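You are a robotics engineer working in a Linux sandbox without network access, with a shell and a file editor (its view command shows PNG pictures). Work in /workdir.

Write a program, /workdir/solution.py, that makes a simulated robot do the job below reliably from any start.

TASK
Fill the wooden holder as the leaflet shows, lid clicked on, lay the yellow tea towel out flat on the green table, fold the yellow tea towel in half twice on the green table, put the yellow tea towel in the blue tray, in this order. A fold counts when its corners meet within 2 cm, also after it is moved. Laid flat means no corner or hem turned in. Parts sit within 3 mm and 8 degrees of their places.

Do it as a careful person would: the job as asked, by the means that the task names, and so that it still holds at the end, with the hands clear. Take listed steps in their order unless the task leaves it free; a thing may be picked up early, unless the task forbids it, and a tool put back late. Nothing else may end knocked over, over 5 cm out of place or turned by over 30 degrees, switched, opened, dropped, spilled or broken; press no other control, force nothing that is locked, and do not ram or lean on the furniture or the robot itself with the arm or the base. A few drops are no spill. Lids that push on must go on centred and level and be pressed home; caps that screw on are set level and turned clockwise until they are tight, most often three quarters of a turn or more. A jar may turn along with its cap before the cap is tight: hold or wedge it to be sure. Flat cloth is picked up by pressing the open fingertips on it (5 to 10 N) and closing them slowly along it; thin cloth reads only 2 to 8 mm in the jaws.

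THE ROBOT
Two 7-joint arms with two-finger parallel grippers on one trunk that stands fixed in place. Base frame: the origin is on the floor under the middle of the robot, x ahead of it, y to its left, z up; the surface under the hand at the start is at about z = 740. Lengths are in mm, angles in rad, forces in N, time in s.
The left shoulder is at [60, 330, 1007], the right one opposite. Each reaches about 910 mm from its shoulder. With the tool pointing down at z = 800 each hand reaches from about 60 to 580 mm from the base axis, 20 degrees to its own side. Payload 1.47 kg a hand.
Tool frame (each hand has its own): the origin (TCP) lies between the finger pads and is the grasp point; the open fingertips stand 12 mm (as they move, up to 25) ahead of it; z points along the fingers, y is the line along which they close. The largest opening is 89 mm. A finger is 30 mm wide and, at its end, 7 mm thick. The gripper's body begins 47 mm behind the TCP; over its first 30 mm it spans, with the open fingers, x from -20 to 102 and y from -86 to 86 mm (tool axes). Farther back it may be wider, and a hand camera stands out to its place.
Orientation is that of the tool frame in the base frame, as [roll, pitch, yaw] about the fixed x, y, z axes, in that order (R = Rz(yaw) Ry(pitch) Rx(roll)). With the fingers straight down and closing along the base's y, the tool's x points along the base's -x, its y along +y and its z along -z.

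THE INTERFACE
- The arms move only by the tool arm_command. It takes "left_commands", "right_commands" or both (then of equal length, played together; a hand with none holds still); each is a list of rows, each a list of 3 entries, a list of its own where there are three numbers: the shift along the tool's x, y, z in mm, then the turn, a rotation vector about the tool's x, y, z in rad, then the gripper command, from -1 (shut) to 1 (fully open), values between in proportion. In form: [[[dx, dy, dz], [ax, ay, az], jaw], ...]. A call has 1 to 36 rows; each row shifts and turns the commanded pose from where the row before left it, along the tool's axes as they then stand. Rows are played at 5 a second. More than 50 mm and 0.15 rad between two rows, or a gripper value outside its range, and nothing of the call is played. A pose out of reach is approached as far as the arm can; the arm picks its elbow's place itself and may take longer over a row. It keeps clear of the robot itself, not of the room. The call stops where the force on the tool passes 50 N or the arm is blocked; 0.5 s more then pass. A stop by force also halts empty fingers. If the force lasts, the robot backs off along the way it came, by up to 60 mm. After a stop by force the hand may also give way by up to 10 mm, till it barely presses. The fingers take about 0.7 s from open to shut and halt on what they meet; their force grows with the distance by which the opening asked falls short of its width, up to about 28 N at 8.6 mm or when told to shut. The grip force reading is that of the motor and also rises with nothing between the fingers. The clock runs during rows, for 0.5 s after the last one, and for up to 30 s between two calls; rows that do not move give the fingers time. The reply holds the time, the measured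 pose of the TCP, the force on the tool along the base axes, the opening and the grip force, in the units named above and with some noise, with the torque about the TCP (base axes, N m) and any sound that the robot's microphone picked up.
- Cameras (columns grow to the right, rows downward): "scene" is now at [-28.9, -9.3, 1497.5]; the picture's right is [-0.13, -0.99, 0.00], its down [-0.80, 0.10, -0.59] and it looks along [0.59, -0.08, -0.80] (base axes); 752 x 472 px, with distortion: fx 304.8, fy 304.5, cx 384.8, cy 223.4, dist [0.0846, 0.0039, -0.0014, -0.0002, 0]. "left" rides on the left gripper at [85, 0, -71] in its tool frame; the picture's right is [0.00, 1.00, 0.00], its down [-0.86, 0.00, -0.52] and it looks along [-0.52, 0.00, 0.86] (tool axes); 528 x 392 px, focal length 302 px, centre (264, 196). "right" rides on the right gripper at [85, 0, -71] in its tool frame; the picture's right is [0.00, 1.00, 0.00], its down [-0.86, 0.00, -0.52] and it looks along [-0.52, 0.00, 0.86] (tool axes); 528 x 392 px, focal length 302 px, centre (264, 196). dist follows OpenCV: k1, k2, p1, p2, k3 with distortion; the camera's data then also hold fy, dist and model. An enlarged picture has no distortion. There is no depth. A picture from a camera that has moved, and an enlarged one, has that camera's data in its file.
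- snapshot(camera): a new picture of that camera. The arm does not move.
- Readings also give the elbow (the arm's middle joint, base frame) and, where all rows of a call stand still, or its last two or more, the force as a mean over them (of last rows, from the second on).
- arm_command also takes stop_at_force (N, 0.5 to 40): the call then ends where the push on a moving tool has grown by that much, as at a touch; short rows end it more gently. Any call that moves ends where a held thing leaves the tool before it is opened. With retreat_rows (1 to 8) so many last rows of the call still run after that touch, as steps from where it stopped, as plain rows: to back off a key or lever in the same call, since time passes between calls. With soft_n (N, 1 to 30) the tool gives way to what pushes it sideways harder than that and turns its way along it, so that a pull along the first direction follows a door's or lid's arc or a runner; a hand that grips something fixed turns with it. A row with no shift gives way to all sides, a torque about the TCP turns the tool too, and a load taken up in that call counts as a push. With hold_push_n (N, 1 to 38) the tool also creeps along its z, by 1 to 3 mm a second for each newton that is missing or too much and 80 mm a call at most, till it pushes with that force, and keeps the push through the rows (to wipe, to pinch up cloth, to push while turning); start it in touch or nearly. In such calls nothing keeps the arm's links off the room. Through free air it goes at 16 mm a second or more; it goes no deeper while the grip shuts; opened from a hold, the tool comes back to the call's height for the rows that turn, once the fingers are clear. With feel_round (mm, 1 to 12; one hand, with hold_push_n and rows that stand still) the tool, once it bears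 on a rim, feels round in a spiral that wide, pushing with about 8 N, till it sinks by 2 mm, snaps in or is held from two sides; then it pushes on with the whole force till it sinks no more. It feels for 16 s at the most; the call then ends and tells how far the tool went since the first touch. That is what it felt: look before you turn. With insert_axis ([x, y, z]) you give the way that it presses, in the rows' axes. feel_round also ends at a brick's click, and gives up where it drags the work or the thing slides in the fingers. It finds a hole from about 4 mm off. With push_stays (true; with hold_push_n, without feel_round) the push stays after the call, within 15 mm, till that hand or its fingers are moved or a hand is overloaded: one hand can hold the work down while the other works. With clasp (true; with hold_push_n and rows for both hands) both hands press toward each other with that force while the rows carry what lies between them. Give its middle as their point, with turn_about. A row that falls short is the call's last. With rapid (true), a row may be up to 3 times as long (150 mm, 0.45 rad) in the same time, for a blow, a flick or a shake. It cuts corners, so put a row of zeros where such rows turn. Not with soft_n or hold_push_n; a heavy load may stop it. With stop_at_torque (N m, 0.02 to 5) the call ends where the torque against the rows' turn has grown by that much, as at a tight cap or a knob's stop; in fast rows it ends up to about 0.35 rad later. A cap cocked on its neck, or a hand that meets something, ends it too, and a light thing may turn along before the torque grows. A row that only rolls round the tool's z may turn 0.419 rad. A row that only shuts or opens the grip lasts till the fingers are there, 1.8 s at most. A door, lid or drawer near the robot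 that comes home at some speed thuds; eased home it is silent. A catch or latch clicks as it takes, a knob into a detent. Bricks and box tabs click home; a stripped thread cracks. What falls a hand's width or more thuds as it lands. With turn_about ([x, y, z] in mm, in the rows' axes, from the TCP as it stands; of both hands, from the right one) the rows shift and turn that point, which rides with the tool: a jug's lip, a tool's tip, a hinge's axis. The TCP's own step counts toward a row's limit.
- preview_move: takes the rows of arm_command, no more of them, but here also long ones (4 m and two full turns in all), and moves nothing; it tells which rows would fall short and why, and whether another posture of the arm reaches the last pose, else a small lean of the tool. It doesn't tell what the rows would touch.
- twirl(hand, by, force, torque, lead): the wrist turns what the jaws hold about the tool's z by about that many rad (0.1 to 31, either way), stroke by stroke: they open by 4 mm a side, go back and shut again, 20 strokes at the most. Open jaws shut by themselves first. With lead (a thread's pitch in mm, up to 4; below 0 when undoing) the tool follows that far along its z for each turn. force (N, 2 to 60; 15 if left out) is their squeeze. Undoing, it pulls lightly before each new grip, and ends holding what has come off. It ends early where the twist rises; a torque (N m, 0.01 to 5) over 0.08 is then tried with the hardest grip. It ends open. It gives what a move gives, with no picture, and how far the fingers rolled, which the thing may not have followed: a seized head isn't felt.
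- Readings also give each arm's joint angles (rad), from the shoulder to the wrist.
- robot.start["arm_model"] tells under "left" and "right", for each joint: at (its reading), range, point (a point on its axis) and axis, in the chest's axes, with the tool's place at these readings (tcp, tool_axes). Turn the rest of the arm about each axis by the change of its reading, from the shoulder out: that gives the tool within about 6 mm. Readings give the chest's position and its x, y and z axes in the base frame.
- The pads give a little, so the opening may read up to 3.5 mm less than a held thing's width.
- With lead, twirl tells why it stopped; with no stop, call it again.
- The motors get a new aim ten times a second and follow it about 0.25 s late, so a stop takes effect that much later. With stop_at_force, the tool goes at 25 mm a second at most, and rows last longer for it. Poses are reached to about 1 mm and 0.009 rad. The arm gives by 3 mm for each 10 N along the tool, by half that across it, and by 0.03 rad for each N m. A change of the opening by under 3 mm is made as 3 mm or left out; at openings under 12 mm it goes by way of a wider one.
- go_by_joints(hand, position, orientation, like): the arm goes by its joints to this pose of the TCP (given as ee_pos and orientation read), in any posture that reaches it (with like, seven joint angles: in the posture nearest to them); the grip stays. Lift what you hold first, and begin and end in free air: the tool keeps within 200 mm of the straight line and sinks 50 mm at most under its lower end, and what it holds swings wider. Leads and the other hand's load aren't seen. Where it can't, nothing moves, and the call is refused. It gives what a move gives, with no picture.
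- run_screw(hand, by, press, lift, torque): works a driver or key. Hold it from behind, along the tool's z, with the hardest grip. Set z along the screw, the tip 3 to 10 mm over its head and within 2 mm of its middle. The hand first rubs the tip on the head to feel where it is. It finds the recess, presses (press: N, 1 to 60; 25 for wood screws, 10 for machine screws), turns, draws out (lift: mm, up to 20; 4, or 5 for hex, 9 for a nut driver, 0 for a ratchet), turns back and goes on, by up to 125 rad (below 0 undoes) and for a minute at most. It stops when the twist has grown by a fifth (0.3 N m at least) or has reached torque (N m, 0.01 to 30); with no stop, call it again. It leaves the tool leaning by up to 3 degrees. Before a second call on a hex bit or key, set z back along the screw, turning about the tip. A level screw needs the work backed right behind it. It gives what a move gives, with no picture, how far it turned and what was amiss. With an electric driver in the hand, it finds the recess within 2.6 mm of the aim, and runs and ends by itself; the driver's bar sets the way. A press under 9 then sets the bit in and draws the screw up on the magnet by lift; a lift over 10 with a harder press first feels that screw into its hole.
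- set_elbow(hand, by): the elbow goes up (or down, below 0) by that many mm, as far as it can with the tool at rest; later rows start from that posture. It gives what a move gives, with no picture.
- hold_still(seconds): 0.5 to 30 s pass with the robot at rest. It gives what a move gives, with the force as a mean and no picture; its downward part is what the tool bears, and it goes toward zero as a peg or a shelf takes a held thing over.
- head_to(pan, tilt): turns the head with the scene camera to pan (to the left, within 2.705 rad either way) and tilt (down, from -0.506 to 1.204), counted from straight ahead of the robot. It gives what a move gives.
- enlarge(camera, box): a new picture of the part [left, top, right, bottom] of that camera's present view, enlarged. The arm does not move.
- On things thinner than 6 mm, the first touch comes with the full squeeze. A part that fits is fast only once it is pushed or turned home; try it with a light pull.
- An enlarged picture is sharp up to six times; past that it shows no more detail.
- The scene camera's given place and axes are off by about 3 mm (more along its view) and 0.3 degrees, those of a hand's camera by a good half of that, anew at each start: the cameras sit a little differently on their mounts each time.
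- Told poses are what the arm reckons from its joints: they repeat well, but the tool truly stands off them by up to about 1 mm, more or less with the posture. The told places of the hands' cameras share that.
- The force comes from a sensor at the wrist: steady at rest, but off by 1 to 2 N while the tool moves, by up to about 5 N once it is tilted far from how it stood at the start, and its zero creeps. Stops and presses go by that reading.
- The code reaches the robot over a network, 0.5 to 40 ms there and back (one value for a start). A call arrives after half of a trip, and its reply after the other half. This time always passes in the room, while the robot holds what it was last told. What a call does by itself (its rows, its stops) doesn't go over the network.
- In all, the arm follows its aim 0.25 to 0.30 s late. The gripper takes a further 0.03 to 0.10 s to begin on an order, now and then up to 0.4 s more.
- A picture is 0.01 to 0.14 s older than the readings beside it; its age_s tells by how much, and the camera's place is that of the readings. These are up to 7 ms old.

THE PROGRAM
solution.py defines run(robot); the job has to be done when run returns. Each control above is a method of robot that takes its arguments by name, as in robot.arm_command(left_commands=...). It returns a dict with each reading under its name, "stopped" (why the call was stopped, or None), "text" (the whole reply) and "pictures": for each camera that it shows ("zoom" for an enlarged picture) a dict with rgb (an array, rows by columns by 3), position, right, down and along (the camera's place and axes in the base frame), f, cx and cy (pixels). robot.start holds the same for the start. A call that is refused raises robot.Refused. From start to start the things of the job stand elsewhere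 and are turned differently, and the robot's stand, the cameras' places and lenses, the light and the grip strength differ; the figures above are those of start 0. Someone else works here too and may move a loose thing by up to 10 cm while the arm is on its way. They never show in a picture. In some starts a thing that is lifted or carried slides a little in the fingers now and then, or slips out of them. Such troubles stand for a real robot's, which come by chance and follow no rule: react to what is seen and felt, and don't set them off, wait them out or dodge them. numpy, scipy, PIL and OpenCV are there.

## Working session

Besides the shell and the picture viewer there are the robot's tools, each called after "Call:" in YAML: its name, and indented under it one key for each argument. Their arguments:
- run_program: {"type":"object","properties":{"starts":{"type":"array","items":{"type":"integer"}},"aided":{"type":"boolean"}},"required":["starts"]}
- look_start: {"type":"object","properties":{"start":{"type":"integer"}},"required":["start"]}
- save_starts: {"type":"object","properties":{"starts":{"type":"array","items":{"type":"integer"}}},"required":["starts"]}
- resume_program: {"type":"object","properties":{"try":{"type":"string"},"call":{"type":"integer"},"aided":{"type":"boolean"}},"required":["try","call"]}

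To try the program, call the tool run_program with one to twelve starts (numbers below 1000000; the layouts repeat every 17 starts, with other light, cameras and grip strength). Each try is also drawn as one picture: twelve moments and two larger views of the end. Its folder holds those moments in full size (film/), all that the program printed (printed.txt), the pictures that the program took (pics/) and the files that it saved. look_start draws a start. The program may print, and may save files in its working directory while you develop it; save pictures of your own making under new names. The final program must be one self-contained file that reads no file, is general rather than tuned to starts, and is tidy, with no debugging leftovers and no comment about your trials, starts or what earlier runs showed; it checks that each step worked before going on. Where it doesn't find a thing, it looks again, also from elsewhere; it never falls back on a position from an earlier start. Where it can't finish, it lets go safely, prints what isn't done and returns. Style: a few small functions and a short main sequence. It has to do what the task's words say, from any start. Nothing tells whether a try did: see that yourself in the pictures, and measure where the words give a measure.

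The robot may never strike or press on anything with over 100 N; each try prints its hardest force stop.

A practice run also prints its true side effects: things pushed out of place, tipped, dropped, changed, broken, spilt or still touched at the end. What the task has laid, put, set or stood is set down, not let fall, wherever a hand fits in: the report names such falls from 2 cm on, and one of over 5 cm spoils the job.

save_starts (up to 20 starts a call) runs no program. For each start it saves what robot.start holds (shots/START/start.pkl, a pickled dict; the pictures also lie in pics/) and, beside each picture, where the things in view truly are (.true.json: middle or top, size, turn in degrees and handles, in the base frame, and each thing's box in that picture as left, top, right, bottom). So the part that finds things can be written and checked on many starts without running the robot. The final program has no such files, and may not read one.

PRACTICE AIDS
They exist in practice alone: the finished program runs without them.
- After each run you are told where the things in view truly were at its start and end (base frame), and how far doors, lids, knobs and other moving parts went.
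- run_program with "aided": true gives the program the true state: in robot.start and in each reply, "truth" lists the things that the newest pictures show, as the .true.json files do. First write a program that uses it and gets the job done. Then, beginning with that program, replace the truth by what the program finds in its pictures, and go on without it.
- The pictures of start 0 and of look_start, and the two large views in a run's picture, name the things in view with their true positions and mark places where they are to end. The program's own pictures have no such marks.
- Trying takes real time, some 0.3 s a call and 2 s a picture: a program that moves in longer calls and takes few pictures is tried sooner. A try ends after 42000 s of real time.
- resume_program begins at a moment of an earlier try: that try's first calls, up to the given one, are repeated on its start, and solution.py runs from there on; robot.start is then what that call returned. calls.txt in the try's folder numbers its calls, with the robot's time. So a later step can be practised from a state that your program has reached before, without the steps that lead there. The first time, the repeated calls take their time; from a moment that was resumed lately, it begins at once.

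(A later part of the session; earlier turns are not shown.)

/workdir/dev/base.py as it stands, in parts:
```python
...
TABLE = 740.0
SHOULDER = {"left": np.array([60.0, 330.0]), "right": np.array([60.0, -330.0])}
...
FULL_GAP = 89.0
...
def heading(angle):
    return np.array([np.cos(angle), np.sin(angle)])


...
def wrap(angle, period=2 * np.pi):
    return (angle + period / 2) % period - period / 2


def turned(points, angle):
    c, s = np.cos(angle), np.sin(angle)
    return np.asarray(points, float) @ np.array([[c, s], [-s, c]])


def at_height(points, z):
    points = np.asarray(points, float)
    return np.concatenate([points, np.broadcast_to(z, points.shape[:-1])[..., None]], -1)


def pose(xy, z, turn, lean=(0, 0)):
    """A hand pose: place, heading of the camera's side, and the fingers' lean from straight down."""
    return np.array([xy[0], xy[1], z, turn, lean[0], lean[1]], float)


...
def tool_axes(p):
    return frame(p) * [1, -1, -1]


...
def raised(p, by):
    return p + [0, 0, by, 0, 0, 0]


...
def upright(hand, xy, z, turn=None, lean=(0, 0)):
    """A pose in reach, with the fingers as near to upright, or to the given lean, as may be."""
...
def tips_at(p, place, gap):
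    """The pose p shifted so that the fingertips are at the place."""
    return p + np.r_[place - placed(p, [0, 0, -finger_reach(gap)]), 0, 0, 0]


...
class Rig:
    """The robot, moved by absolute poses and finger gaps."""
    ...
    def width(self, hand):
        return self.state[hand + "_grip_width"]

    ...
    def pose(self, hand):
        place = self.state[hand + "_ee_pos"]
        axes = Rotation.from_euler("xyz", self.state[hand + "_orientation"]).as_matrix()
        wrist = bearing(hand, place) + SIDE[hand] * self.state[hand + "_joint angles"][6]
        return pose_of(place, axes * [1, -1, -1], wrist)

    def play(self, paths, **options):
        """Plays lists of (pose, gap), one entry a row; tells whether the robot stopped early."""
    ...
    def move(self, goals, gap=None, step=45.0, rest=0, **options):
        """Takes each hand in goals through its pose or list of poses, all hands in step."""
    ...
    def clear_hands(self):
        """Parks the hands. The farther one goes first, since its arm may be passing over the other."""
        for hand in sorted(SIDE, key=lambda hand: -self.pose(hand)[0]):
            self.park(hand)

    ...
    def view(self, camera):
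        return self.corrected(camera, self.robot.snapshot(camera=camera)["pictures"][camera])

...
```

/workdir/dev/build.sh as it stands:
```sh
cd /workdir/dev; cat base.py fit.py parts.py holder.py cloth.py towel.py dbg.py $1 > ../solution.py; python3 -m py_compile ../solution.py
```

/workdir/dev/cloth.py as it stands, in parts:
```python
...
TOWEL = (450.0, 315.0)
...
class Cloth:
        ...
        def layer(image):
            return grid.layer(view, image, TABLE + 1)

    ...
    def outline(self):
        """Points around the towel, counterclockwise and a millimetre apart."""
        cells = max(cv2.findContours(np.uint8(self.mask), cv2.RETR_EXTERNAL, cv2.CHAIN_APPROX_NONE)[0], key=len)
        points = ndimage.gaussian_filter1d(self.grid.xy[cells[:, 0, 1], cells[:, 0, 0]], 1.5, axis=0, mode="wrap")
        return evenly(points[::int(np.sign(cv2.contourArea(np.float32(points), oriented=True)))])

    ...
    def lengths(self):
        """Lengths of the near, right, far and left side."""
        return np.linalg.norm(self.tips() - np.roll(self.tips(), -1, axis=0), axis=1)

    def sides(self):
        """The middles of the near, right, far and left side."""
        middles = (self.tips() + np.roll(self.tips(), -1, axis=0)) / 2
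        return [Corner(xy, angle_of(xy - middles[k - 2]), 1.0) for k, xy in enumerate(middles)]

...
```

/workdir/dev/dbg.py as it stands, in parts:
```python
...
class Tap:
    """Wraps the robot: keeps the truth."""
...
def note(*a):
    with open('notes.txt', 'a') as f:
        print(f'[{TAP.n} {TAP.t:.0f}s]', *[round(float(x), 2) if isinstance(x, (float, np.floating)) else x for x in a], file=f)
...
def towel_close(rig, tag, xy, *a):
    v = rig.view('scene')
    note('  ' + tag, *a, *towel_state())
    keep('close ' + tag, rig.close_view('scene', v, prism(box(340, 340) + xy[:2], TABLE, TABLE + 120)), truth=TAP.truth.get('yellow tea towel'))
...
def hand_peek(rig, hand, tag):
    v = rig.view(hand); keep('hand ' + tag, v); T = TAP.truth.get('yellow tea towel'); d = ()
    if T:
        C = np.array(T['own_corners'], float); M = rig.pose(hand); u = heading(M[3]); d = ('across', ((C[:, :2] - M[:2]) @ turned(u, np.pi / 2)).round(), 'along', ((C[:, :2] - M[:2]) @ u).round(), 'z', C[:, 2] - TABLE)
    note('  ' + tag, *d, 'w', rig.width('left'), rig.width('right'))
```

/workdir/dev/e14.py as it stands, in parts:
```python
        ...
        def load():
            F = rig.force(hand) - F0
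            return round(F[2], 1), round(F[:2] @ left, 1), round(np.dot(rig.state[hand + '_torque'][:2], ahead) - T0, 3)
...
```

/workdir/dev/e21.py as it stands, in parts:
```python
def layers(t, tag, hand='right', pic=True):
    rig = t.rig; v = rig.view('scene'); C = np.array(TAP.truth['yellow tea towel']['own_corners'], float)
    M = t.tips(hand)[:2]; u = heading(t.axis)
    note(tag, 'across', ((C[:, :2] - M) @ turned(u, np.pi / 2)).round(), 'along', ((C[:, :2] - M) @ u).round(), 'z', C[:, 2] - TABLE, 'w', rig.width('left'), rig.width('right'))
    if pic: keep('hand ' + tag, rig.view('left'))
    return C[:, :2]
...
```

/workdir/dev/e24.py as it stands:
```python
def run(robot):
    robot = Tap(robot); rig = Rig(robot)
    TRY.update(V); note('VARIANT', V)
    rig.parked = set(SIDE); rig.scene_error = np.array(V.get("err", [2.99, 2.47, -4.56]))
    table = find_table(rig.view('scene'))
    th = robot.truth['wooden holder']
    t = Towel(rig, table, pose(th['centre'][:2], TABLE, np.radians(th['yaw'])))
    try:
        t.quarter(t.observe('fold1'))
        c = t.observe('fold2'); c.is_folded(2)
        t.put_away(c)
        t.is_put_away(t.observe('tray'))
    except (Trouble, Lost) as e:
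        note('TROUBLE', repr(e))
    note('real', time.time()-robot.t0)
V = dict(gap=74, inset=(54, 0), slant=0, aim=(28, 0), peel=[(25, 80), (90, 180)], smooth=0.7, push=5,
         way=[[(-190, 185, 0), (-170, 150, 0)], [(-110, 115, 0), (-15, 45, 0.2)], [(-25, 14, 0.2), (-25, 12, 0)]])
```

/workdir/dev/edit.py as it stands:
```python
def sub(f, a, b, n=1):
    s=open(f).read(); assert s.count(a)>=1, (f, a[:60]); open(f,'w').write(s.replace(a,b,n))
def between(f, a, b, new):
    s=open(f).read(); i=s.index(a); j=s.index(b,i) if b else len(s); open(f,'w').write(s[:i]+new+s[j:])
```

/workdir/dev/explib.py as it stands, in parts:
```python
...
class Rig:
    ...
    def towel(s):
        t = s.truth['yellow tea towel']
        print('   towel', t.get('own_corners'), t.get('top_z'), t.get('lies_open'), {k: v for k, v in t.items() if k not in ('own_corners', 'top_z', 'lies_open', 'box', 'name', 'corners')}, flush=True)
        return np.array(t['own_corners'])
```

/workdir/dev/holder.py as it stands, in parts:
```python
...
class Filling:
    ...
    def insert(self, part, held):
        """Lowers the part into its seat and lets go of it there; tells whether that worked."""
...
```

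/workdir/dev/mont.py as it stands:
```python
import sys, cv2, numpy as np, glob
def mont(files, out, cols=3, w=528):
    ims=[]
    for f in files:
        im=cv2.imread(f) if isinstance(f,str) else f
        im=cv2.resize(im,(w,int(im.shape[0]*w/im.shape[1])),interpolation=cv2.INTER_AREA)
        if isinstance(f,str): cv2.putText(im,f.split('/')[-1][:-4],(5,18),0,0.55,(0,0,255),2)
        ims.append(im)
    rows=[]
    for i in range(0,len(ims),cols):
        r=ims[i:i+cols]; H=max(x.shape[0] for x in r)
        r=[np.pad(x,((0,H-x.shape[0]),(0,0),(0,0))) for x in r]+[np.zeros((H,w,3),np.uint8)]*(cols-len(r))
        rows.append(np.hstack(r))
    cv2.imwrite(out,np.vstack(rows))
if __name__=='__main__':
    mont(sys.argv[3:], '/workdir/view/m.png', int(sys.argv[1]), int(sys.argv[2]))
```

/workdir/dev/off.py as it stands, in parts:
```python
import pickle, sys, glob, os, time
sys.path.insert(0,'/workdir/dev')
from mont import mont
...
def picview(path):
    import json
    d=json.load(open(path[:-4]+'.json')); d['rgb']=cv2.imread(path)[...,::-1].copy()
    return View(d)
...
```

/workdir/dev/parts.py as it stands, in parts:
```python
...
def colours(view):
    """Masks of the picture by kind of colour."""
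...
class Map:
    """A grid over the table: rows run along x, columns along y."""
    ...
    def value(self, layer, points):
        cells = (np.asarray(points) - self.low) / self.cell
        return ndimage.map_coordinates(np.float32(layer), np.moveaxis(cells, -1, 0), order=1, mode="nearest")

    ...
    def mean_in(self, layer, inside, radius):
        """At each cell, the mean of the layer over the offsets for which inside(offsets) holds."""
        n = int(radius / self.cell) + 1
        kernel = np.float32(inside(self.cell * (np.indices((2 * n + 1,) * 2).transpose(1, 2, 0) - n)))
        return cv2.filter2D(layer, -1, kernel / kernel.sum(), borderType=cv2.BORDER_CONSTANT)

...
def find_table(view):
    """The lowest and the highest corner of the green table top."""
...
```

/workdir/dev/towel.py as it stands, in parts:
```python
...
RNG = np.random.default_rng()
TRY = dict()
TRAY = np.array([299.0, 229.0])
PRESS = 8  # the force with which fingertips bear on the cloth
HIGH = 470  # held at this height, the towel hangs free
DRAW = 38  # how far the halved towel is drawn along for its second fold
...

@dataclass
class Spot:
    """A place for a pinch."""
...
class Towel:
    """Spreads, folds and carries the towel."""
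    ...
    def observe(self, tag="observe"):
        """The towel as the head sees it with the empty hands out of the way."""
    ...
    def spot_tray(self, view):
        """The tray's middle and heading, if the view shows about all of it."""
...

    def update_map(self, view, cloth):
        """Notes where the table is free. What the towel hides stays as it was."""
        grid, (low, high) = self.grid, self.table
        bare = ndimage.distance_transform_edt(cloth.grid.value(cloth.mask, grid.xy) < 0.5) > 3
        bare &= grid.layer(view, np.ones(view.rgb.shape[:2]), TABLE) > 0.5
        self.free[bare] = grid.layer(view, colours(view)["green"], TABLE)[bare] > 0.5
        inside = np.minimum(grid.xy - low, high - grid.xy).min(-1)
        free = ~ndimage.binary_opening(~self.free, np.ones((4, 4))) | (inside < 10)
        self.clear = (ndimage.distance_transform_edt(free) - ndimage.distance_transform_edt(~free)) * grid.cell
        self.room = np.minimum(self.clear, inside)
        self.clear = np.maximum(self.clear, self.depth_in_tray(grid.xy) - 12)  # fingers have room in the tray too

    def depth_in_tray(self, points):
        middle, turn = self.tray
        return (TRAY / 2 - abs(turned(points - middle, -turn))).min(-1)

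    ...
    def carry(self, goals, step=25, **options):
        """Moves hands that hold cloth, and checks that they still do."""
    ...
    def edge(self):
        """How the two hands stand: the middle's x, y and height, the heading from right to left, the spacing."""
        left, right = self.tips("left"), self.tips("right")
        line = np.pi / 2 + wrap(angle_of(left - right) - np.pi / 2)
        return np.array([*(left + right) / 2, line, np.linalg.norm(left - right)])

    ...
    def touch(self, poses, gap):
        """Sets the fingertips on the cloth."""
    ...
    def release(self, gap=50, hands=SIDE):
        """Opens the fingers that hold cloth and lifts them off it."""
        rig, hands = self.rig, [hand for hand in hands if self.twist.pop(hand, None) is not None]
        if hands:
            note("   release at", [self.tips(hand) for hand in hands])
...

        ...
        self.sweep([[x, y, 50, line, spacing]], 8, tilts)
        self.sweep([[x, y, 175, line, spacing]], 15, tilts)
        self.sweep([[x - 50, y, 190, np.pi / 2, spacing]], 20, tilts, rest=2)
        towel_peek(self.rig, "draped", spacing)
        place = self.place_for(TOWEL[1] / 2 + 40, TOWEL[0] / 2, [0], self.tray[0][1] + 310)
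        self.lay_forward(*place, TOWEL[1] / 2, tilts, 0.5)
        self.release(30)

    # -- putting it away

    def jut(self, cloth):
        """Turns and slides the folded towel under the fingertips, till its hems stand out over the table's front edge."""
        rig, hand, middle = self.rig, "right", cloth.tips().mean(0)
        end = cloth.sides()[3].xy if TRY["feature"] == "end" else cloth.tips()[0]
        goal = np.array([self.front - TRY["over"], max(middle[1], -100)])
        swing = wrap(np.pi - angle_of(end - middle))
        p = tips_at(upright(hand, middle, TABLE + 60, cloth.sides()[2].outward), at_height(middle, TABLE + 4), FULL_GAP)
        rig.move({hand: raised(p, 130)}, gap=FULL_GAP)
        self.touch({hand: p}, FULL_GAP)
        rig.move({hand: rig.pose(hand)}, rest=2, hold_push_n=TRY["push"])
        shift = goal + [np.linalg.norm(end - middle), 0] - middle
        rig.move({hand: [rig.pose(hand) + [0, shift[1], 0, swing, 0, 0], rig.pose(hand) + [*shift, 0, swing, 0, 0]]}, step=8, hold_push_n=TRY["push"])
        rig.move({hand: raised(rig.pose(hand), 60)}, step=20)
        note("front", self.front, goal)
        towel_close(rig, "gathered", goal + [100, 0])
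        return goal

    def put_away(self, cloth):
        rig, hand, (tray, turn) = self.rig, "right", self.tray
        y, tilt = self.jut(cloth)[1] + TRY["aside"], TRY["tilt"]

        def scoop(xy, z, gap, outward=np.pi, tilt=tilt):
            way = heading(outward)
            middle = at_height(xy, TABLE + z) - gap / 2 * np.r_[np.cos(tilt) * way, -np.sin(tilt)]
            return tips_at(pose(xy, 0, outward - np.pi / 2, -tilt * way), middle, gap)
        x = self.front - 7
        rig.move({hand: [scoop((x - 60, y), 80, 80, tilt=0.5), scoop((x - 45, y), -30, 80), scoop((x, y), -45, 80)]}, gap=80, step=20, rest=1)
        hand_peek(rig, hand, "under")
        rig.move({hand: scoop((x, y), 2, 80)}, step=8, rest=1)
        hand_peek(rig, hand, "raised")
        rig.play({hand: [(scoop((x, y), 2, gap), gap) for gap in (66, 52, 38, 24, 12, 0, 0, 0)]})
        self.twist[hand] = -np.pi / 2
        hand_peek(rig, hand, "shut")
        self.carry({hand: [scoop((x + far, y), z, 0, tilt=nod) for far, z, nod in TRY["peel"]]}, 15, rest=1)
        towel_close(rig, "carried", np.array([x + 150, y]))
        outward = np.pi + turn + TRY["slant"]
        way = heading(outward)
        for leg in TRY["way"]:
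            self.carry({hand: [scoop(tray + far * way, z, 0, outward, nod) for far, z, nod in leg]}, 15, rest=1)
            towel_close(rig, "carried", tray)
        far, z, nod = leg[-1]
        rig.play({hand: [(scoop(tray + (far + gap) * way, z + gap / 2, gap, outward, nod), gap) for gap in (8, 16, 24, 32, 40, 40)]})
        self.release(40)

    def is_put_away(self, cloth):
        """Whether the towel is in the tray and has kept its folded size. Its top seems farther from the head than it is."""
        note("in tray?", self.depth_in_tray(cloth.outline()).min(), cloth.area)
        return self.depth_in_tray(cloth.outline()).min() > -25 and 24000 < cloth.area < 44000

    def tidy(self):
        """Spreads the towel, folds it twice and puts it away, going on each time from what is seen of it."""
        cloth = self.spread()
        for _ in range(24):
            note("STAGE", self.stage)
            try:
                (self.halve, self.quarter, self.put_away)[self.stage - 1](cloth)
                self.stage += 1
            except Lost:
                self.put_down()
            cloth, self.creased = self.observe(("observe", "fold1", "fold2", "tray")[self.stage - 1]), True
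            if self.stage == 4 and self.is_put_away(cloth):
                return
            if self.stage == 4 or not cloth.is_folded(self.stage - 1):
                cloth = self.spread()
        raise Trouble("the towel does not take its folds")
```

```bash
cd /workdir; cat > dev/e27.py <<'E'
def scooping(xy, z, gap, outward, tilt):
    way = heading(outward)
    middle = at_height(xy, TABLE + z) - gap / 2 * np.r_[np.cos(tilt) * way, -np.sin(tilt)]
    return tips_at(pose(xy, 0, outward - np.pi / 2, -tilt * way), middle, gap)
TR = {0:(600,-458,9),1:(617,-296,-16),2:(595,-363,-24),3:(488,-502,6),4:(620,-292,-18),5:(744,-426,3),6:(600,-350,-25),7:(534,-362,-9),8:(496,-304,8),9:(605,-466,-1),10:(668,-534,-5),11:(702,-489,19),12:(630,-363,17),13:(546,-438,-1),14:(556,-425,1),15:(626,-548,-3),16:(692,-394,16), 17:(500,-345,0), 18:(450,-330,0)}
def run(robot):
    robot = Tap(robot); rig = Rig(robot)
    hand = 'right'
    rig.clear_hands()
    rig.move({hand: pose((400, -200), 950, np.pi / 2)})
    def prev(ps):
        last, rows = rig.pose(hand), []
        for p in ps:
            axes = tool_axes(last); turn = Rotation.from_matrix(axes.T @ tool_axes(p)).as_rotvec()
            rows.append([((p - last)[:3] @ axes).tolist(), turn.tolist(), 0.5]); last = p
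        t = robot.preview_move(right_commands=rows)['text'].splitlines()[0]
        return 'ok' if 'every row' in t else t[29:150]
    def wrist(p):
        fingers = tool_axes(p)[:, 2]
        flange = p[:3] - 247 * fingers - at_height(SHOULDER[hand], 1007)
        along = flange @ fingers
        return int(np.hypot(along, np.linalg.norm(flange - along * fingers) - 76))
    for front, y in product((275, 325, 375), (40, -30, -80, -130)):
        x = front - 7
        for tilt in (1.0, 0.85, 0.7):
            ps = [scooping((x - 60, y), 80, 80, np.pi, 0.5), scooping((x - 45, y), -30, 80, np.pi, tilt), scooping((x, y), -45, 80, np.pi, tilt), scooping((x, y), 2, 0, np.pi, tilt), scooping((x + 20, y), 80, 0, np.pi, tilt - 0.1), scooping((x + 130, y), 250, 0, np.pi, 0.7)]
            note('scoop', front, y, tilt, [wrist(p) for p in ps], prev(ps))
    for k, (tx, ty, turn) in TR.items():
        out = np.pi + np.radians(turn); way = heading(out); tray = np.array([tx, ty])
        for tilt in (0.7, 0.55, 0.4, 0.25):
            ps = [scooping(tray + far * way, z, gap, out, t) for far, z, gap, t in [(-205, 250, 0, 0.7), (-185, 215, 0, 0.7), (-105, 160, 0, 0.7), (15, 70, 0, tilt), (70, 14, 0, tilt), (110, 34, 40, tilt), (110, 94, 40, tilt)]]
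            r = prev(ps)
            note('lay', k, tilt, [wrist(p) for p in ps], r)
            if r == 'ok': break
E
sh dev/build.sh e27.py
```

```text
(no output)
```

Call:
run_program:
  starts: [6]
  aided: true

```text
start 6: the program ran to its end; ended at 12 s after 64 calls; force stops 0; side effects: none; picture: runs/067_start6/film.png
truly, at the start (base frame, mm): wooden holder middle [591.0, 251.0, 769.0], turned 79.0 degrees; large pastry ring middle [430.0, 303.0, 748.0], turned -78.0 degrees; medium pastry ring middle [523.0, 474.0, 748.0], turned -172.0 degrees; small pastry ring middle [358.0, 222.0, 748.0], turned -178.0 degrees; tiny pastry ring middle [348.0, 100.0, 748.0], turned 161.0 degrees; round cake stamp middle [417.0, 371.0, 765.0], turned -101.0 degrees; square cake stamp middle [365.0, 152.0, 765.0], turned -107.0 degrees; triangular cake stamp middle [339.0, 298.0, 765.0], turned -110.0 degrees; oblong cake stamp middle [417.0, 153.0, 765.0], turned -70.0 degrees; dye pot middle [321.0, 424.0, 755.0], turned -70.0 degrees; dye pot lid middle [290.0, 217.0, 746.0], turned 85.0 degrees; yellow tea towel middle [443.0, -94.0, 760.0], its own corners [[332.0, -105.0, 741.0], [401.0, -201.0, 741.0], [599.0, -102.0, 741.0], [473.0, 30.0, 741.0]], 29% lying open; green table top [615.0, -50.0, 740.0], turned -90.0 degrees; tray top [600.0, -350.0, 744.0], turned -115.0 degrees; blue tray middle [600.0, -350.0, 752.0], turned -115.0 degrees; holder leaflet middle [809.0, 316.0, 873.0], turned -93.0 degrees
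truly, at the end (base frame, mm): wooden holder middle [591.0, 251.0, 769.0], turned 79.0 degrees; large pastry ring middle [430.0, 303.0, 748.0], turned -78.0 degrees; medium pastry ring middle [523.0, 474.0, 748.0], turned -172.0 degrees; small pastry ring middle [358.0, 222.0, 748.0], turned -178.0 degrees; tiny pastry ring middle [348.0, 100.0, 748.0], turned 161.0 degrees; round cake stamp middle [417.0, 371.0, 765.0], turned -101.0 degrees; square cake stamp middle [365.0, 152.0, 765.0], turned -107.0 degrees; triangular cake stamp middle [339.0, 298.0, 765.0], turned -110.0 degrees; oblong cake stamp middle [417.0, 153.0, 765.0], turned -70.0 degrees; dye pot middle [321.0, 424.0, 755.0], turned -70.0 degrees; dye pot lid middle [290.0, 217.0, 746.0], turned 85.0 degrees; yellow tea towel middle [443.0, -94.0, 760.0], its own corners [[332.0, -105.0, 741.0], [401.0, -201.0, 741.0], [599.0, -102.0, 741.0], [473.0, 30.0, 741.0]], 29% lying open; green table top [615.0, -50.0, 740.0], turned -90.0 degrees; tray top [600.0, -350.0, 744.0], turned -115.0 degrees; blue tray middle [600.0, -350.0, 752.0], turned -115.0 degrees
```

```bash
cd /workdir; cut -c1-220 runs/067_*/notes.txt | sed 's/^\[[^]]*\] //'
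```

```text
scoop 275 40 1.0 [303, 315, 320, 313, 294, 371] row 2, 3, 4 (row 2: the arm would meet the robot's body; short by 23.0 mm and 0.122 rad; another posture of the arm reach
scoop 275 40 0.85 [303, 306, 314, 305, 296, 371] row 2, 3, 4 (row 2: the arm would meet the robot's body; short by 17.0 mm and 0.052 rad; another posture of the arm reach
scoop 275 40 0.7 [303, 303, 314, 301, 303, 371] row 2, 3 (row 2: the arm would meet the robot's body; short by 10.0 mm and 0.017 rad; another posture of the arm reaches 
scoop 275 -30 1.0 [236, 250, 256, 248, 225, 315] row 2, 3, 4 (row 2: the arm would meet the robot's body; short by 23.0 mm and 0.122 rad; another posture of the arm reach
scoop 275 -30 0.85 [236, 240, 250, 237, 227, 315] row 2, 3, 4 (row 2: the arm would meet the robot's body; short by 17.0 mm and 0.052 rad; another posture of the arm reach
scoop 275 -30 0.7 [236, 235, 249, 233, 235, 315] row 2, 3 (row 2: the arm would meet the robot's body; short by 10.0 mm and 0.017 rad; another posture of the arm reaches 
scoop 275 -80 1.0 [188, 205, 213, 202, 175, 278] row 2, 3, 4 (row 2: the arm would meet the robot's body; short by 23.0 mm and 0.122 rad; another posture of the arm reach
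scoop 275 -80 0.85 [188, 193, 206, 191, 178, 278] row 2, 3, 4 (row 2: the arm would meet the robot's body; short by 17.0 mm and 0.052 rad; another posture of the arm reach
scoop 275 -80 0.7 [188, 188, 206, 186, 187, 278] row 2, 3 (row 2: the arm would meet the robot's body; short by 10.0 mm and 0.017 rad; another posture of the arm reaches 
scoop 275 -130 1.0 [142, 162, 172, 159, 126, 245] row 2, 3, 4 (row 2: the arm would meet the robot's body; short by 23.0 mm and 0.122 rad; another posture of the arm reach
scoop 275 -130 0.85 [142, 148, 165, 146, 129, 245] row 2, 3, 4 (row 2: the arm would meet the robot's body; short by 17.0 mm and 0.052 rad; another posture of the arm reach
scoop 275 -130 0.7 [142, 143, 165, 140, 140, 245] row 2, 3 (row 2: the arm would meet the robot's body; short by 10.0 mm and 0.017 rad; another posture of the arm reaches 
scoop 325 40 1.0 [314, 315, 327, 316, 301, 391] ok
scoop 325 40 0.85 [314, 310, 325, 310, 306, 391] ok
scoop 325 40 0.7 [314, 311, 328, 310, 316, 391] ok
scoop 325 -30 1.0 [248, 250, 265, 251, 233, 338] ok
scoop 325 -30 0.85 [248, 245, 263, 245, 239, 338] ok
scoop 325 -30 0.7 [248, 246, 267, 245, 251, 338] ok
scoop 325 -80 1.0 [203, 206, 224, 207, 186, 303] ok
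scoop 325 -80 0.85 [203, 200, 222, 200, 193, 303] ok
scoop 325 -80 0.7 [203, 201, 226, 200, 206, 303] ok
scoop 325 -130 1.0 [159, 164, 187, 166, 140, 272] ok
scoop 325 -130 0.85 [159, 159, 186, 159, 148, 272] ok
scoop 325 -130 0.7 [159, 160, 191, 159, 164, 272] ok
scoop 375 40 1.0 [330, 323, 341, 325, 315, 416] ok
scoop 375 40 0.85 [330, 322, 342, 323, 323, 416] ok
scoop 375 40 0.7 [330, 326, 348, 326, 336, 416] ok
scoop 375 -30 1.0 [268, 260, 282, 263, 250, 366] ok
scoop 375 -30 0.85 [268, 259, 284, 261, 260, 366] ok
scoop 375 -30 0.7 [268, 264, 291, 264, 274, 366] ok
scoop 375 -80 1.0 [226, 218, 244, 222, 207, 334] ok
scoop 375 -80 0.85 [226, 218, 246, 220, 217, 334] ok
scoop 375 -80 0.7 [226, 223, 254, 223, 233, 334] ok
scoop 375 -130 1.0 [186, 180, 211, 185, 166, 305] ok
scoop 375 -130 0.85 [186, 180, 214, 183, 177, 305] ok
scoop 375 -130 0.7 [186, 186, 222, 186, 195, 305] ok
lay 0 0.7 [542, 515, 433, 323, 287, 260, 257] ok
lay 1 0.7 [545, 519, 435, 323, 285, 257, 253] ok
lay 2 0.7 [524, 497, 413, 302, 266, 238, 234] ok
lay 3 0.7 [451, 423, 342, 240, 212, 188, 186] ok
lay 4 0.7 [548, 521, 439, 329, 292, 265, 261] ok
lay 5 0.7 [676, 650, 565, 447, 403, 374, 369] row 1 (row 1: the arm is stretched; short by 37.0 mm and 0.052 rad; another posture of the arm reaches the last pose)
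lay 5 0.55 [676, 650, 565, 472, 422, 398, 398] row 1 (row 1: the arm is stretched; short by 37.0 mm and 0.052 rad; another posture of the arm reaches the last pose)
lay 5 0.4 [676, 650, 565, 502, 449, 428, 431] row 1 (row 1: the arm is stretched; short by 37.0 mm and 0.052 rad; another posture of the arm reaches the last pose)
lay 5 0.25 [676, 650, 565, 538, 482, 463, 469] row 1 (row 1: the arm is stretched; short by 37.0 mm and 0.052 rad; another posture of the arm reaches the last pose)
lay 6 0.7 [528, 501, 419, 310, 274, 248, 244] ok
lay 7 0.7 [468, 440, 351, 230, 196, 161, 149] ok
lay 8 0.7 [432, 403, 313, 193, 163, 126, 110] ok
lay 9 0.7 [550, 523, 437, 320, 281, 250, 244] ok
lay 10 0.7 [628, 601, 516, 400, 357, 328, 323] ok
lay 11 0.7 [641, 617, 542, 445, 412, 391, 390] ok
lay 12 0.7 [558, 531, 448, 336, 299, 271, 267] ok
lay 13 0.7 [489, 461, 374, 256, 220, 187, 179] ok
lay 14 0.7 [496, 468, 381, 263, 227, 194, 186] ok
lay 15 0.7 [593, 566, 483, 369, 329, 301, 297] ok
lay 16 0.7 [620, 594, 512, 402, 363, 336, 333] ok
lay 17 0.7 [435, 406, 316, 196, 166, 128, 113] row 5, 6, 7 (row 5: the arm would meet the robot's body; short by 75.0 mm and 0.0 rad; another posture of the arm reaches
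lay 17 0.55 [435, 406, 316, 218, 174, 144, 144] row 4, 5, 6, 7 (row 4: joint 7 at its end (1 is at the shoulder); short by 26.0 mm and 0.017 rad; another posture of the 
lay 17 0.4 [435, 406, 316, 250, 197, 173, 181] row 5 (row 5: joint 7 at its end (1 is at the shoulder); short by 15.0 mm and 0.0 rad; another posture of the arm reaches
lay 17 0.25 [435, 406, 316, 288, 229, 209, 222] ok
lay 18 0.7 [388, 358, 267, 147, 128, 88, 62] ok
```

```bash
cd /workdir; cat > dev/e28.py <<'E'
def scooping(xy, z, gap, outward, tilt):
    way = heading(outward)
    middle = at_height(xy, TABLE + z) - gap / 2 * np.r_[np.cos(tilt) * way, -np.sin(tilt)]
    return tips_at(pose(xy, 0, outward - np.pi / 2, -tilt * way), middle, gap)
def run(robot):
    robot = Tap(robot); rig = Rig(robot)
    hand = 'right'
    rig.clear_hands()
    rig.move({hand: pose((400, -100), 900, np.pi / 2)}, gap=89)
    def prev(ps, gap):
        last, rows = rig.pose(hand), []
        for p in ps:
            axes = tool_axes(last); turn = Rotation.from_matrix(axes.T @ tool_axes(p)).as_rotvec()
            rows.append([((p - last)[:3] @ axes).tolist(), turn.tolist(), 2 * gap / 89 - 1]); last = p
        t = robot.preview_move(right_commands=rows)['text'].splitlines()[0]
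        return t
    zs = np.arange(40, -81, -5)
    import re
    for gap, slant in [(88, 0), (60, 0), (0, 0), (88, 0.5), (88, -0.5), (0, 0.5), (0, -0.5)]:
        for tilt in (1.2, 1.0, 0.85, 0.7, 0.55, 0.4):
            out = []
            for x in (300, 285, 270, 255, 240, 225):
                t = prev([scooping((x, -60), z, gap, np.pi + slant, tilt) for z in zs], gap)
                m = re.search(r'row (\d+)', t)
                out.append('  ok' if 'every row' in t else '%4d' % (zs[int(m.group(1)) - 1] + 5))
            note(gap, slant, tilt, *out)
E
sh dev/build.sh e28.py
```

```text
(no output)
```

Call:
run_program:
  starts: [6]
  aided: true

```text
start 6: the program ran to its end; ended at 14 s after 255 calls; force stops 0; side effects: none; picture: runs/068_start6/film.png
truly, at the start (base frame, mm): wooden holder middle [591.0, 251.0, 769.0], turned 79.0 degrees; large pastry ring middle [430.0, 303.0, 748.0], turned -78.0 degrees; medium pastry ring middle [523.0, 474.0, 748.0], turned -172.0 degrees; small pastry ring middle [358.0, 222.0, 748.0], turned -178.0 degrees; tiny pastry ring middle [348.0, 100.0, 748.0], turned 161.0 degrees; round cake stamp middle [417.0, 371.0, 765.0], turned -101.0 degrees; square cake stamp middle [365.0, 152.0, 765.0], turned -107.0 degrees; triangular cake stamp middle [339.0, 298.0, 765.0], turned -110.0 degrees; oblong cake stamp middle [417.0, 153.0, 765.0], turned -70.0 degrees; dye pot middle [321.0, 424.0, 755.0], turned -70.0 degrees; dye pot lid middle [290.0, 217.0, 746.0], turned 85.0 degrees; yellow tea towel middle [443.0, -94.0, 760.0], its own corners [[332.0, -105.0, 741.0], [401.0, -201.0, 741.0], [599.0, -102.0, 741.0], [473.0, 30.0, 741.0]], 29% lying open; green table top [615.0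, -50.0, 740.0], turned -90.0 degrees; tray top [600.0, -350.0, 744.0], turned -115.0 degrees; blue tray middle [600.0, -350.0, 752.0], turned -115.0 degrees; holder leaflet middle [809.0, 316.0, 873.0], turned -93.0 degrees
truly, at the end (base frame, mm): wooden holder middle [591.0, 251.0, 769.0], turned 79.0 degrees; large pastry ring middle [430.0, 303.0, 748.0], turned -78.0 degrees; medium pastry ring middle [523.0, 474.0, 748.0], turned -172.0 degrees; small pastry ring middle [358.0, 222.0, 748.0], turned -178.0 degrees; tiny pastry ring middle [348.0, 100.0, 748.0], turned 161.0 degrees; round cake stamp middle [417.0, 371.0, 765.0], turned -101.0 degrees; square cake stamp middle [365.0, 152.0, 765.0], turned -107.0 degrees; triangular cake stamp middle [339.0, 298.0, 765.0], turned -110.0 degrees; oblong cake stamp middle [417.0, 153.0, 765.0], turned -70.0 degrees; dye pot middle [321.0, 424.0, 755.0], turned -70.0 degrees; dye pot lid middle [290.0, 217.0, 746.0], turned 85.0 degrees; yellow tea towel middle [443.0, -94.0, 760.0], its own corners [[332.0, -105.0, 741.0], [401.0, -201.0, 741.0], [599.0, -102.0, 741.0], [473.0, 30.0, 741.0]], 29% lying open; green table top [615.0, -50.0, 740.0], turned -90.0 degrees; tray top [600.0, -350.0, 744.0], turned -115.0 degrees; blue tray middle [600.0, -350.0, 752.0], turned -115.0 degrees
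```

```bash
cd /workdir; cut -c1-220 runs/068_*/notes.txt | sed 's/^\[[^]]*\] //'
```

```text
88 0 1.2  -50  -40  -30   15   15   15
88 0 1.0   ok  -75  -60   -5    0    0
88 0 0.85   ok   ok   ok  -70  -15  -10
88 0 0.7   ok   ok   ok   ok  -25  -20
88 0 0.55   ok   ok   ok   ok  -40  -30
88 0 0.4   ok   ok   ok   ok   ok  -50
60 0 1.2  -30  -25   15   25   25   25
60 0 1.0  -65  -55    0    5   10   10
60 0 0.85   ok   ok  -65  -10   -5   -5
60 0 0.7   ok   ok   ok  -25  -20  -15
60 0 0.55   ok   ok   ok  -40  -30  -25
60 0 0.4   ok   ok   ok   ok  -50  -40
0 0 1.2    0   35   45   45   45   45
0 0 1.0  -30   30   30   30   30   35
0 0 0.85  -55   10   15   15   15   25
0 0 0.7   ok  -10   -5    0    0   20
0 0 0.55   ok  -35  -20  -15  -10   15
0 0 0.4   ok   ok  -40  -30  -25    5
88 0.5 1.2  -45  -45  -35  -25   15   15
88 0.5 1.0   ok   ok  -65  -50    0    0
88 0.5 0.85   ok   ok   ok  -75  -15  -10
88 0.5 0.7   ok   ok   ok   ok  -30  -25
88 0.5 0.55   ok   ok   ok   ok   ok  -35
88 0.5 0.4   ok   ok   ok   ok   ok  -50
88 -0.5 1.2  -50  -50  -40  -30   20   15
88 -0.5 1.0   ok   ok  -70  -55    0    0
88 -0.5 0.85   ok   ok   ok   ok  -15  -10
88 -0.5 0.7   ok   ok   ok   ok  -35  -25
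88 -0.5 0.55   ok   ok   ok   ok   ok  -35
88 -0.5 0.4   ok   ok   ok   ok   ok  -55
0 0.5 1.2   -5    5   45   45   45   45
0 0.5 1.0  -35  -20   30   30   30   30
0 0.5 0.85  -65  -45   10   15   15   25
0 0.5 0.7   ok  -75  -10    0    0   15
0 0.5 0.55   ok   ok  -25  -15  -10    5
0 0.5 0.4   ok   ok   ok  -35  -25   -5
0 -0.5 1.2   -5    5   45   45   45   45
0 -0.5 1.0  -40  -25   30   30   30   30
0 -0.5 0.85  -70  -50   10   15   15   20
0 -0.5 0.7   ok   ok  -10    0    0   15
0 -0.5 0.55   ok   ok  -30  -15  -10    5
0 -0.5 0.4   ok   ok   ok  -35  -25   -5
```

View /workdir/runs/068_start6/film.png

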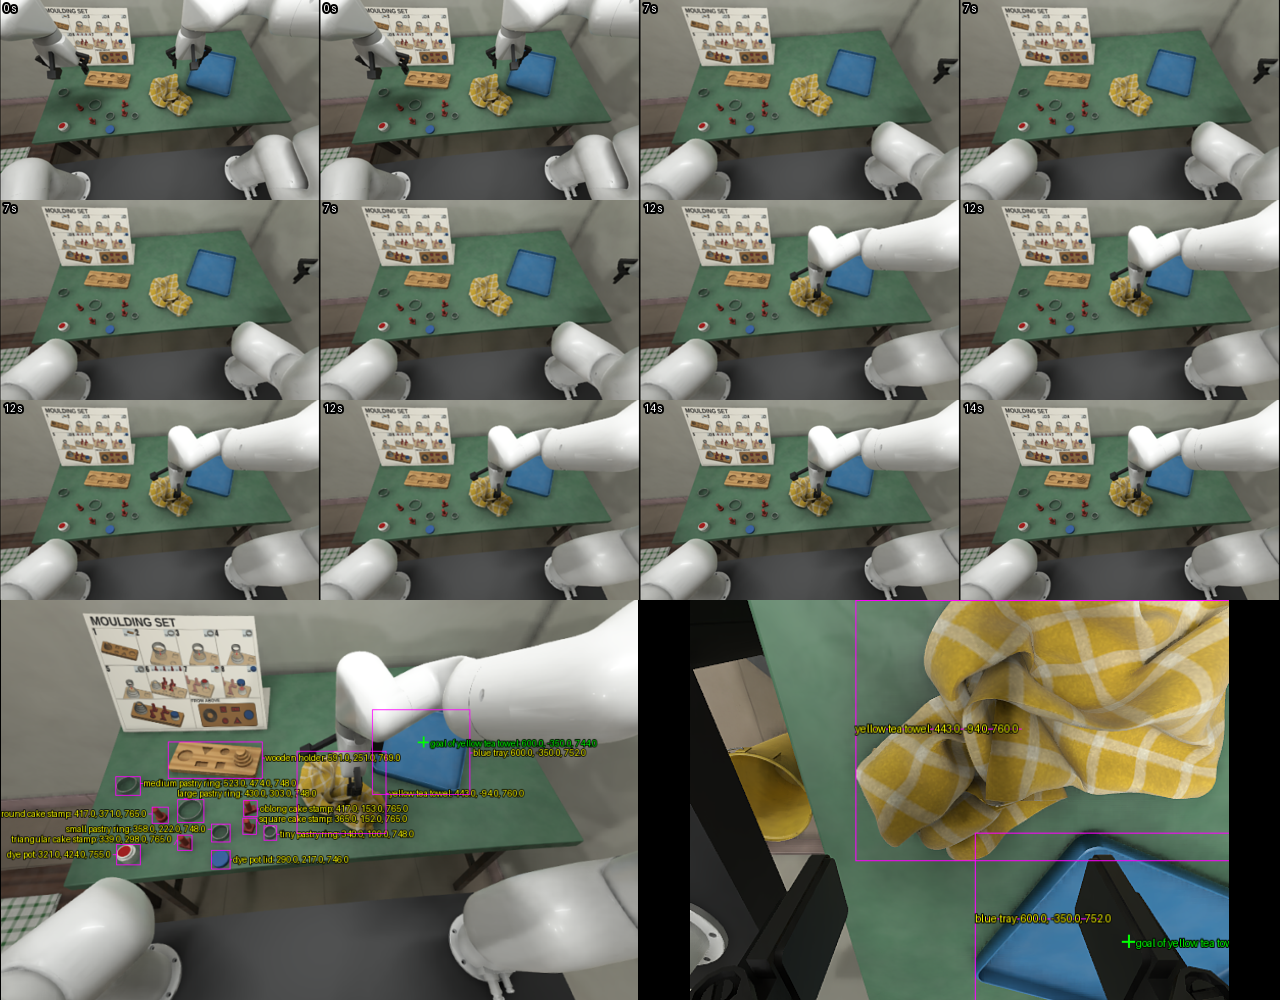

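```bash
cd /workdir; cat runs/050_start120/printed.txt | head; head -5 runs/050_start120/calls.txt; ls runs/050_start120/film | head -20; ls runs/066_start104/pics | tr '\n' ' '; python3 - <<'E'
import json
t=json.load(open('/workdir/shots/3/pics/000_scene.true.json'))
print(type(t)); print(str(t)[:1500])
E
```

```text
Stopped, as the towel does not lie flat. Not done: lay the towel out flat, fold it once, fold it again, put it in the tray
1 3.6 s go_by_joints
2 7.1 s go_by_joints
3 7.1 s snapshot
4 7.2 s snapshot
5 7.3 s enlarge
00_0s.png
01_134s.png
02_455s.png
03_677s.png
04_916s.png
05_1086s.png
06_1261s.png
07_1431s.png
08_1532s.png
09_1550s.png
10_1600s.png
11_1675s.png
360_zoom.json 360_zoom.png 361_scene.json 361_scene.png 362_scene.json 362_scene.png 363_zoom.json 363_zoom.png 365_right.json 365_right.png 376_left.json 376_left.png 380_left.json 380_left.png 384_scene.json 384_scene.png 393_scene.json 393_scene.png 394_zoom.json 394_zoom.png 401_scene.json 401_scene.png 402_zoom.json 402_zoom.png 404_right.json 404_right.png 406_right.json 406_right.png 408_right.json 408_right.png 410_scene.json 410_scene.png 411_zoom.json 411_zoom.png 413_scene.json 413_scene.png 414_zoom.json 414_zoom.png 416_scene.json 416_scene.png 417_zoom.json 417_zoom.png 419_scene.json 419_scene.png 420_zoom.json 420_zoom.png 426_scene.json 426_scene.png 427_zoom.json 427_zoom.png <class 'dict'>
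{'time_s': 0.0, 'things': [{'name': 'wooden holder', 'centre': [616.0, 383.0, 769.0], 'size': [240.0, 100.0, 58.0], 'yaw': -88.0, 'tilt': 0, 'foot_top_z': [740.0, 798.0], 'box': [187, 171, 279, 209]}, {'name': 'large pastry ring', 'centre': [535.0, 178.0, 748.0], 'size': [58.0, 58.0, 16.0], 'yaw': 67.0, 'tilt': 0, 'foot_top_z': [740.0, 756.0], 'box': [294, 197, 315, 216]}, {'name': 'medium pastry ring', 'centre': [455.0, 448.0, 748.0], 'size': [49.0, 49.0, 16.0], 'yaw': 98.0, 'tilt': 0, 'foot_top_z': [740.0, 756.0], 'box': [189, 228, 212, 247]}, {'name': 'small pastry ring', 'centre': [446.0, 347.0, 748.0], 'size': [40.0, 40.0, 16.0], 'yaw': -110.0, 'tilt': 0, 'foot_top_z': [740.0, 756.0], 'box': [230, 230, 249, 245]}, {'name': 'tiny pastry ring', 'centre': [418.0, 45.0, 748.0], 'size': [31.0, 31.0, 16.0], 'yaw': -39.0, 'tilt': 0, 'foot_top_z': [740.0, 756.0], 'box': [346, 231, 358, 244]}, {'name': 'round cake stamp', 'centre': [367.0, 176.0, 765.0], 'size': [24.0, 24.0, 50.0], 'yaw': 137.0, 'tilt': 0, 'foot_top_z': [740.0, 790.0], 'box': [296, 248, 308, 263]}, {'name': 'square cake stamp', 'centre': [359.0, 238.0, 765.0], 'size': [22.0, 22.0, 50.0], 'yaw': -94.0, 'tilt': 0, 'foot_top_z': [740.0, 790.0], 'box': [271, 253, 284, 267]}, {'name': 'triangular cake stamp', 'centre': [361.0, 501.0, 765.0], 'size': [29.0, 26.0, 50.0], 'yaw': 8.0, 'tilt': 0, 'foot_top_z': [740.0, 790.0], 'box': [157, 262, 177, 278]}, {'name': 'oblong cake stamp', 'centre': [356.0, 353.0, 765.0], 'size
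```

```bash
cd /workdir; cat > /tmp/ed.py <<'E'
import sys; sys.path.insert(0,'/workdir/dev')
from edit import *
f='/workdir/dev/towel.py'
between(f,'    # -- putting it away','    def tidy(self)','''    # -- putting it away

    def jut(self, middle, hems):
        """Turns and slides the folded towel under the open fingertips, till its hems stand out over the table's front edge."""
        rig, hand = self.rig, "right"
        p = tips_at(upright(hand, middle, TABLE + 60, hems - np.pi / 2), at_height(middle, TABLE + 4), FULL_GAP)
        rig.move({hand: raised(p, 130)}, gap=FULL_GAP)
        self.touch({hand: p}, FULL_GAP)
        rig.move({hand: rig.pose(hand)}, rest=2, hold_push_n=6)
        aside = rig.pose(hand) + [0, max(-100 - middle[1], 0), 0, wrap(np.pi - hems), 0, 0]
        rig.move({hand: [aside, aside + [self.front + JUTTING - middle[0], 0, 0, 0, 0, 0]]}, step=8, hold_push_n=6)
        rig.move({hand: raised(rig.pose(hand), 60)}, step=20)

    def scoop(self, y):
        """Takes the jutting hems by their faces, with one finger from below; tells whether all the layers are held."""
        rig, hand = self.rig, "right"
        under = [scooping((self.front - out, y), z, FULL_GAP, np.pi, tilt)
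                 for out, z, tilt in [(45, 120, 0.5), (45, -28, 0.6), (22, -40, 0.75), (7, -45, 0.85)]]
        rig.move({hand: under[0]}, gap=FULL_GAP)
        rig.move({hand: under[1:]}, step=15, rest=1)
        hand_peek(rig, hand, "under")
        rig.move({hand: scooping((self.front - 7, y), 2, FULL_GAP)}, step=8, rest=1)
        hand_peek(rig, hand, "raised")
        rig.play({hand: [(scooping((self.front - 7, y), 2, gap), gap) for gap in (76, 64, 52, 38, 24, 12, 0, 0, 0)]})
        hand_peek(rig, hand, "shut")
        if rig.width(hand) > 3:
            self.twist[hand] = -np.pi / 2
            self.carry({hand: [scooping((self.front + far, y), z, 0) for far, z in [(13, 80), (125, 250)]]}, 15)
            return True
        rig.play({hand: [(scooping((self.front - 7, y), 2, gap), gap) for gap in (15, 30, 45, 60, 75, FULL_GAP)]})
        rig.move({hand: under[::-1]}, step=15)
        return False

    def lay_in_tray(self):
        """Sets the hanging towel's fold into the tray's far end, and lays it down from there."""
        rig, hand = self.rig, "right"

        def over_tray(near, z, gap=0):
            xy = self.tray[0] - near * heading(self.tray[1])
            tilt = np.interp(np.linalg.norm(xy - SHOULDER[hand]), [350, 430, 760, 900], [0.25, 0.7, 0.7, 1.0])
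            return scooping(xy, z, gap, self.tray[1] + np.pi, tilt)

        for _ in range(3):
            self.carry({hand: over_tray(-205, 250)}, 15, rest=1)
            if not self.has_tray_moved():
                break
        for leg in [[(-205, 250), (-185, 215)], [(-105, 160), (15, 70)], [(70, 14)]]:
            self.carry({hand: [over_tray(*stop) for stop in leg]}, 15, rest=1)
            towel_close(rig, "carried", self.tray[0])
        rig.play({hand: [(over_tray(70 + gap, 14 + gap / 2, gap), gap) for gap in (8, 16, 24, 32, 40, 40)]})
        self.release(40)

    def put_away(self, cloth):
        """Takes the folded towel to the tray by its hems. A pinch from above would miss its lower layers."""
        hems = cloth.sides()[3].outward
        for _ in range(5):
            fold = min(cloth.sides(), key=lambda side: np.cos(side.outward - hems))
            middle, hems = fold.xy - (TOWEL[0] / 4 + 2) * heading(fold.outward), fold.outward + np.pi
            note("jutting?", middle, middle[0] - self.front - JUTTING, wrap(hems - np.pi), self.front)
            if abs(wrap(hems - np.pi)) > 0.15 or abs(middle[0] - self.front - JUTTING) > 7 or middle[1] < -130:
                self.jut(middle, hems)
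            elif self.scoop(middle[1] + ASIDE):
                return self.lay_in_tray()
            cloth, hems = self.observe("jutted"), np.pi
        raise Lost

    def is_put_away(self, cloth):
        """Whether the towel is in the tray and has kept its folded size. Its top seems farther from the head than it is."""
        note("in tray?", self.depth_in_tray(cloth.outline()).min(), cloth.area, cloth.lengths())
        return self.depth_in_tray(cloth.outline()).min() > -10 and 30000 < cloth.area < 44000

''')
sub(f,'''TRY = dict()
''','''TRY = dict()
JUTTING = 78  # this far behind the table's front edge is the folded towel's middle when its hems can be taken
ASIDE = -15
''')
sub(f,'''@dataclass
class Spot:''','''def scooping(xy, z, gap, outward=np.pi, tilt=0.7):
    """The right hand's pose with its lower fingertip at this place, and its wrist tilted toward the heading outward."""
    way = heading(outward)
    middle = at_height(xy, TABLE + z) - gap / 2 * np.r_[np.cos(tilt) * way, -np.sin(tilt)]
    return tips_at(pose(xy, 0, outward - np.pi / 2, -tilt * way), middle, gap)


@dataclass
class Spot:''')
sub(f,'''    def update_map(self, view, cloth):''','''    def has_tray_moved(self):
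        """Looks for the tray where the arm hides a part of it, and notes its new place if it has one."""
        view, (middle, turn) = self.rig.view("scene"), self.tray
        grid, turns = Map(middle - 340, middle + 340, 4), turn + np.arange(-0.5, 0.51, 0.05)
        blue, green = (grid.layer(view, colours(view)[name], TABLE + 22) for name in ("blue", "green"))
        scores = np.array([grid.mean_in(blue - green, lambda d: (abs(turned(d, -turn)) < TRAY / 2).all(-1), 190) for turn in turns])
        k, *cell = np.unravel_index(scores.argmax(), scores.shape)
        moved = scores.max() > grid.value(scores[10], [middle])[0] + 0.06
        note("tray again", grid.xy[*cell] - middle, turns[k] - turn, scores.max(), grid.value(scores[10], [middle])[0], moved)
        if moved:
            self.tray = grid.xy[*cell], turns[k]
        return moved

    def update_map(self, view, cloth):''')
E
python3 /tmp/ed.py; python3 --version; cat > dev/m45.py <<'E'
exec(open('/workdir/dev/off.py').read())
class R: pass
t=Towel.__new__(Towel); t.rig=R()
v0=picview('/workdir/runs/066_start104/pics/393_scene.png'); tb=find_table(v0); t.grid=Map(tb[0]-40,tb[1]+40,4)
tray=t.spot_tray(v0); print(tray)
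for n in (393,410,413,416):
  for d in [(0,0,0),(15,0,0),(0,25,0),(-60,50,0.1)]:
    t.rig.view=lambda c: picview(f'/workdir/runs/066_start104/pics/{n}_scene.png'); t.tray=(tray[0]+d[:2],tray[1]+d[2]); t0=time.time(); print(n,d,end=' '); t.has_tray_moved()
print(time.time()-t0)
E
python3 dev/m45.py
```

```text
Python 3.13.15
(array([ 569.59, -393.6 ]), np.float64(-0.32175055439664213))
393 (0, 0, 0) tray again [0. 0.] -0.0 1.0 1.0 False
393 (15, 0, 0) tray again [-16.   0.] -0.0 1.0 0.94 True
393 (0, 25, 0) tray again [  4. -28.] -0.0 1.0 0.81 True
393 (-60, 50, 0.1) tray again [ 60. -52.] -0.1 1.0 0.37 True
410 (0, 0, 0) tray again [-8.  0.] -0.0 0.74 0.73 False
410 (15, 0, 0) tray again [-20.   0.] -0.0 0.74 0.67 True
410 (0, 25, 0) tray again [ -4. -28.] -0.0 0.74 0.61 True
410 (-60, 50, 0.1) tray again [ 56. -52.] -0.1 0.74 0.28 True
413 (0, 0, 0) tray again [0. 0.] -0.0 1.0 1.0 False
413 (15, 0, 0) tray again [-16.   0.] -0.0 1.0 0.94 False
413 (0, 25, 0) tray again [  4. -28.] -0.0 1.0 0.81 True
413 (-60, 50, 0.1) tray again [ 64. -52.] -0.1 1.0 0.37 True
416 (0, 0, 0) tray again [-4.  4.] -0.0 0.31 0.3 False
416 (15, 0, 0) tray again [-20.   4.] -0.0 0.31 0.26 False
416 (0, 25, 0) tray again [ -4. -20.] -0.0 0.31 0.22 True
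416 (-60, 50, 0.1) tray again [ 60. -48.] -0.1 0.31 0.01 True
0.07940888404846191
```

View /workdir/runs/066_start104/pics/413_scene.png

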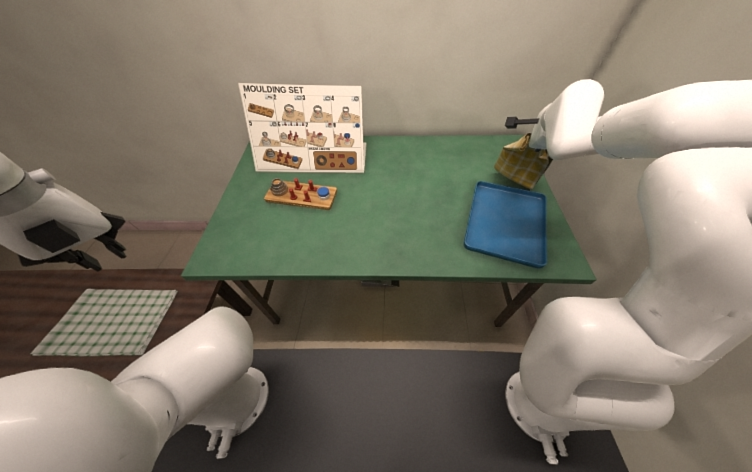

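```bash
cd /workdir; cat > /tmp/ed.py <<'E'
import sys; sys.path.insert(0,'/workdir/dev')
from edit import *
f='/workdir/dev/towel.py'
between(f,'    def has_tray_moved','    def update_map','')
sub(f,'''        for _ in range(3):
            self.carry({hand: over_tray(-205, 250)}, 15, rest=1)
            if not self.has_tray_moved():
                break
''','''        self.carry({hand: over_tray(-205, 250)}, 15, rest=1)
        self.tray = self.spot_tray(rig.view("scene")) or self.tray
''')
E
python3 /tmp/ed.py; sh dev/build.sh e24.py
```

```text
(no output)
```

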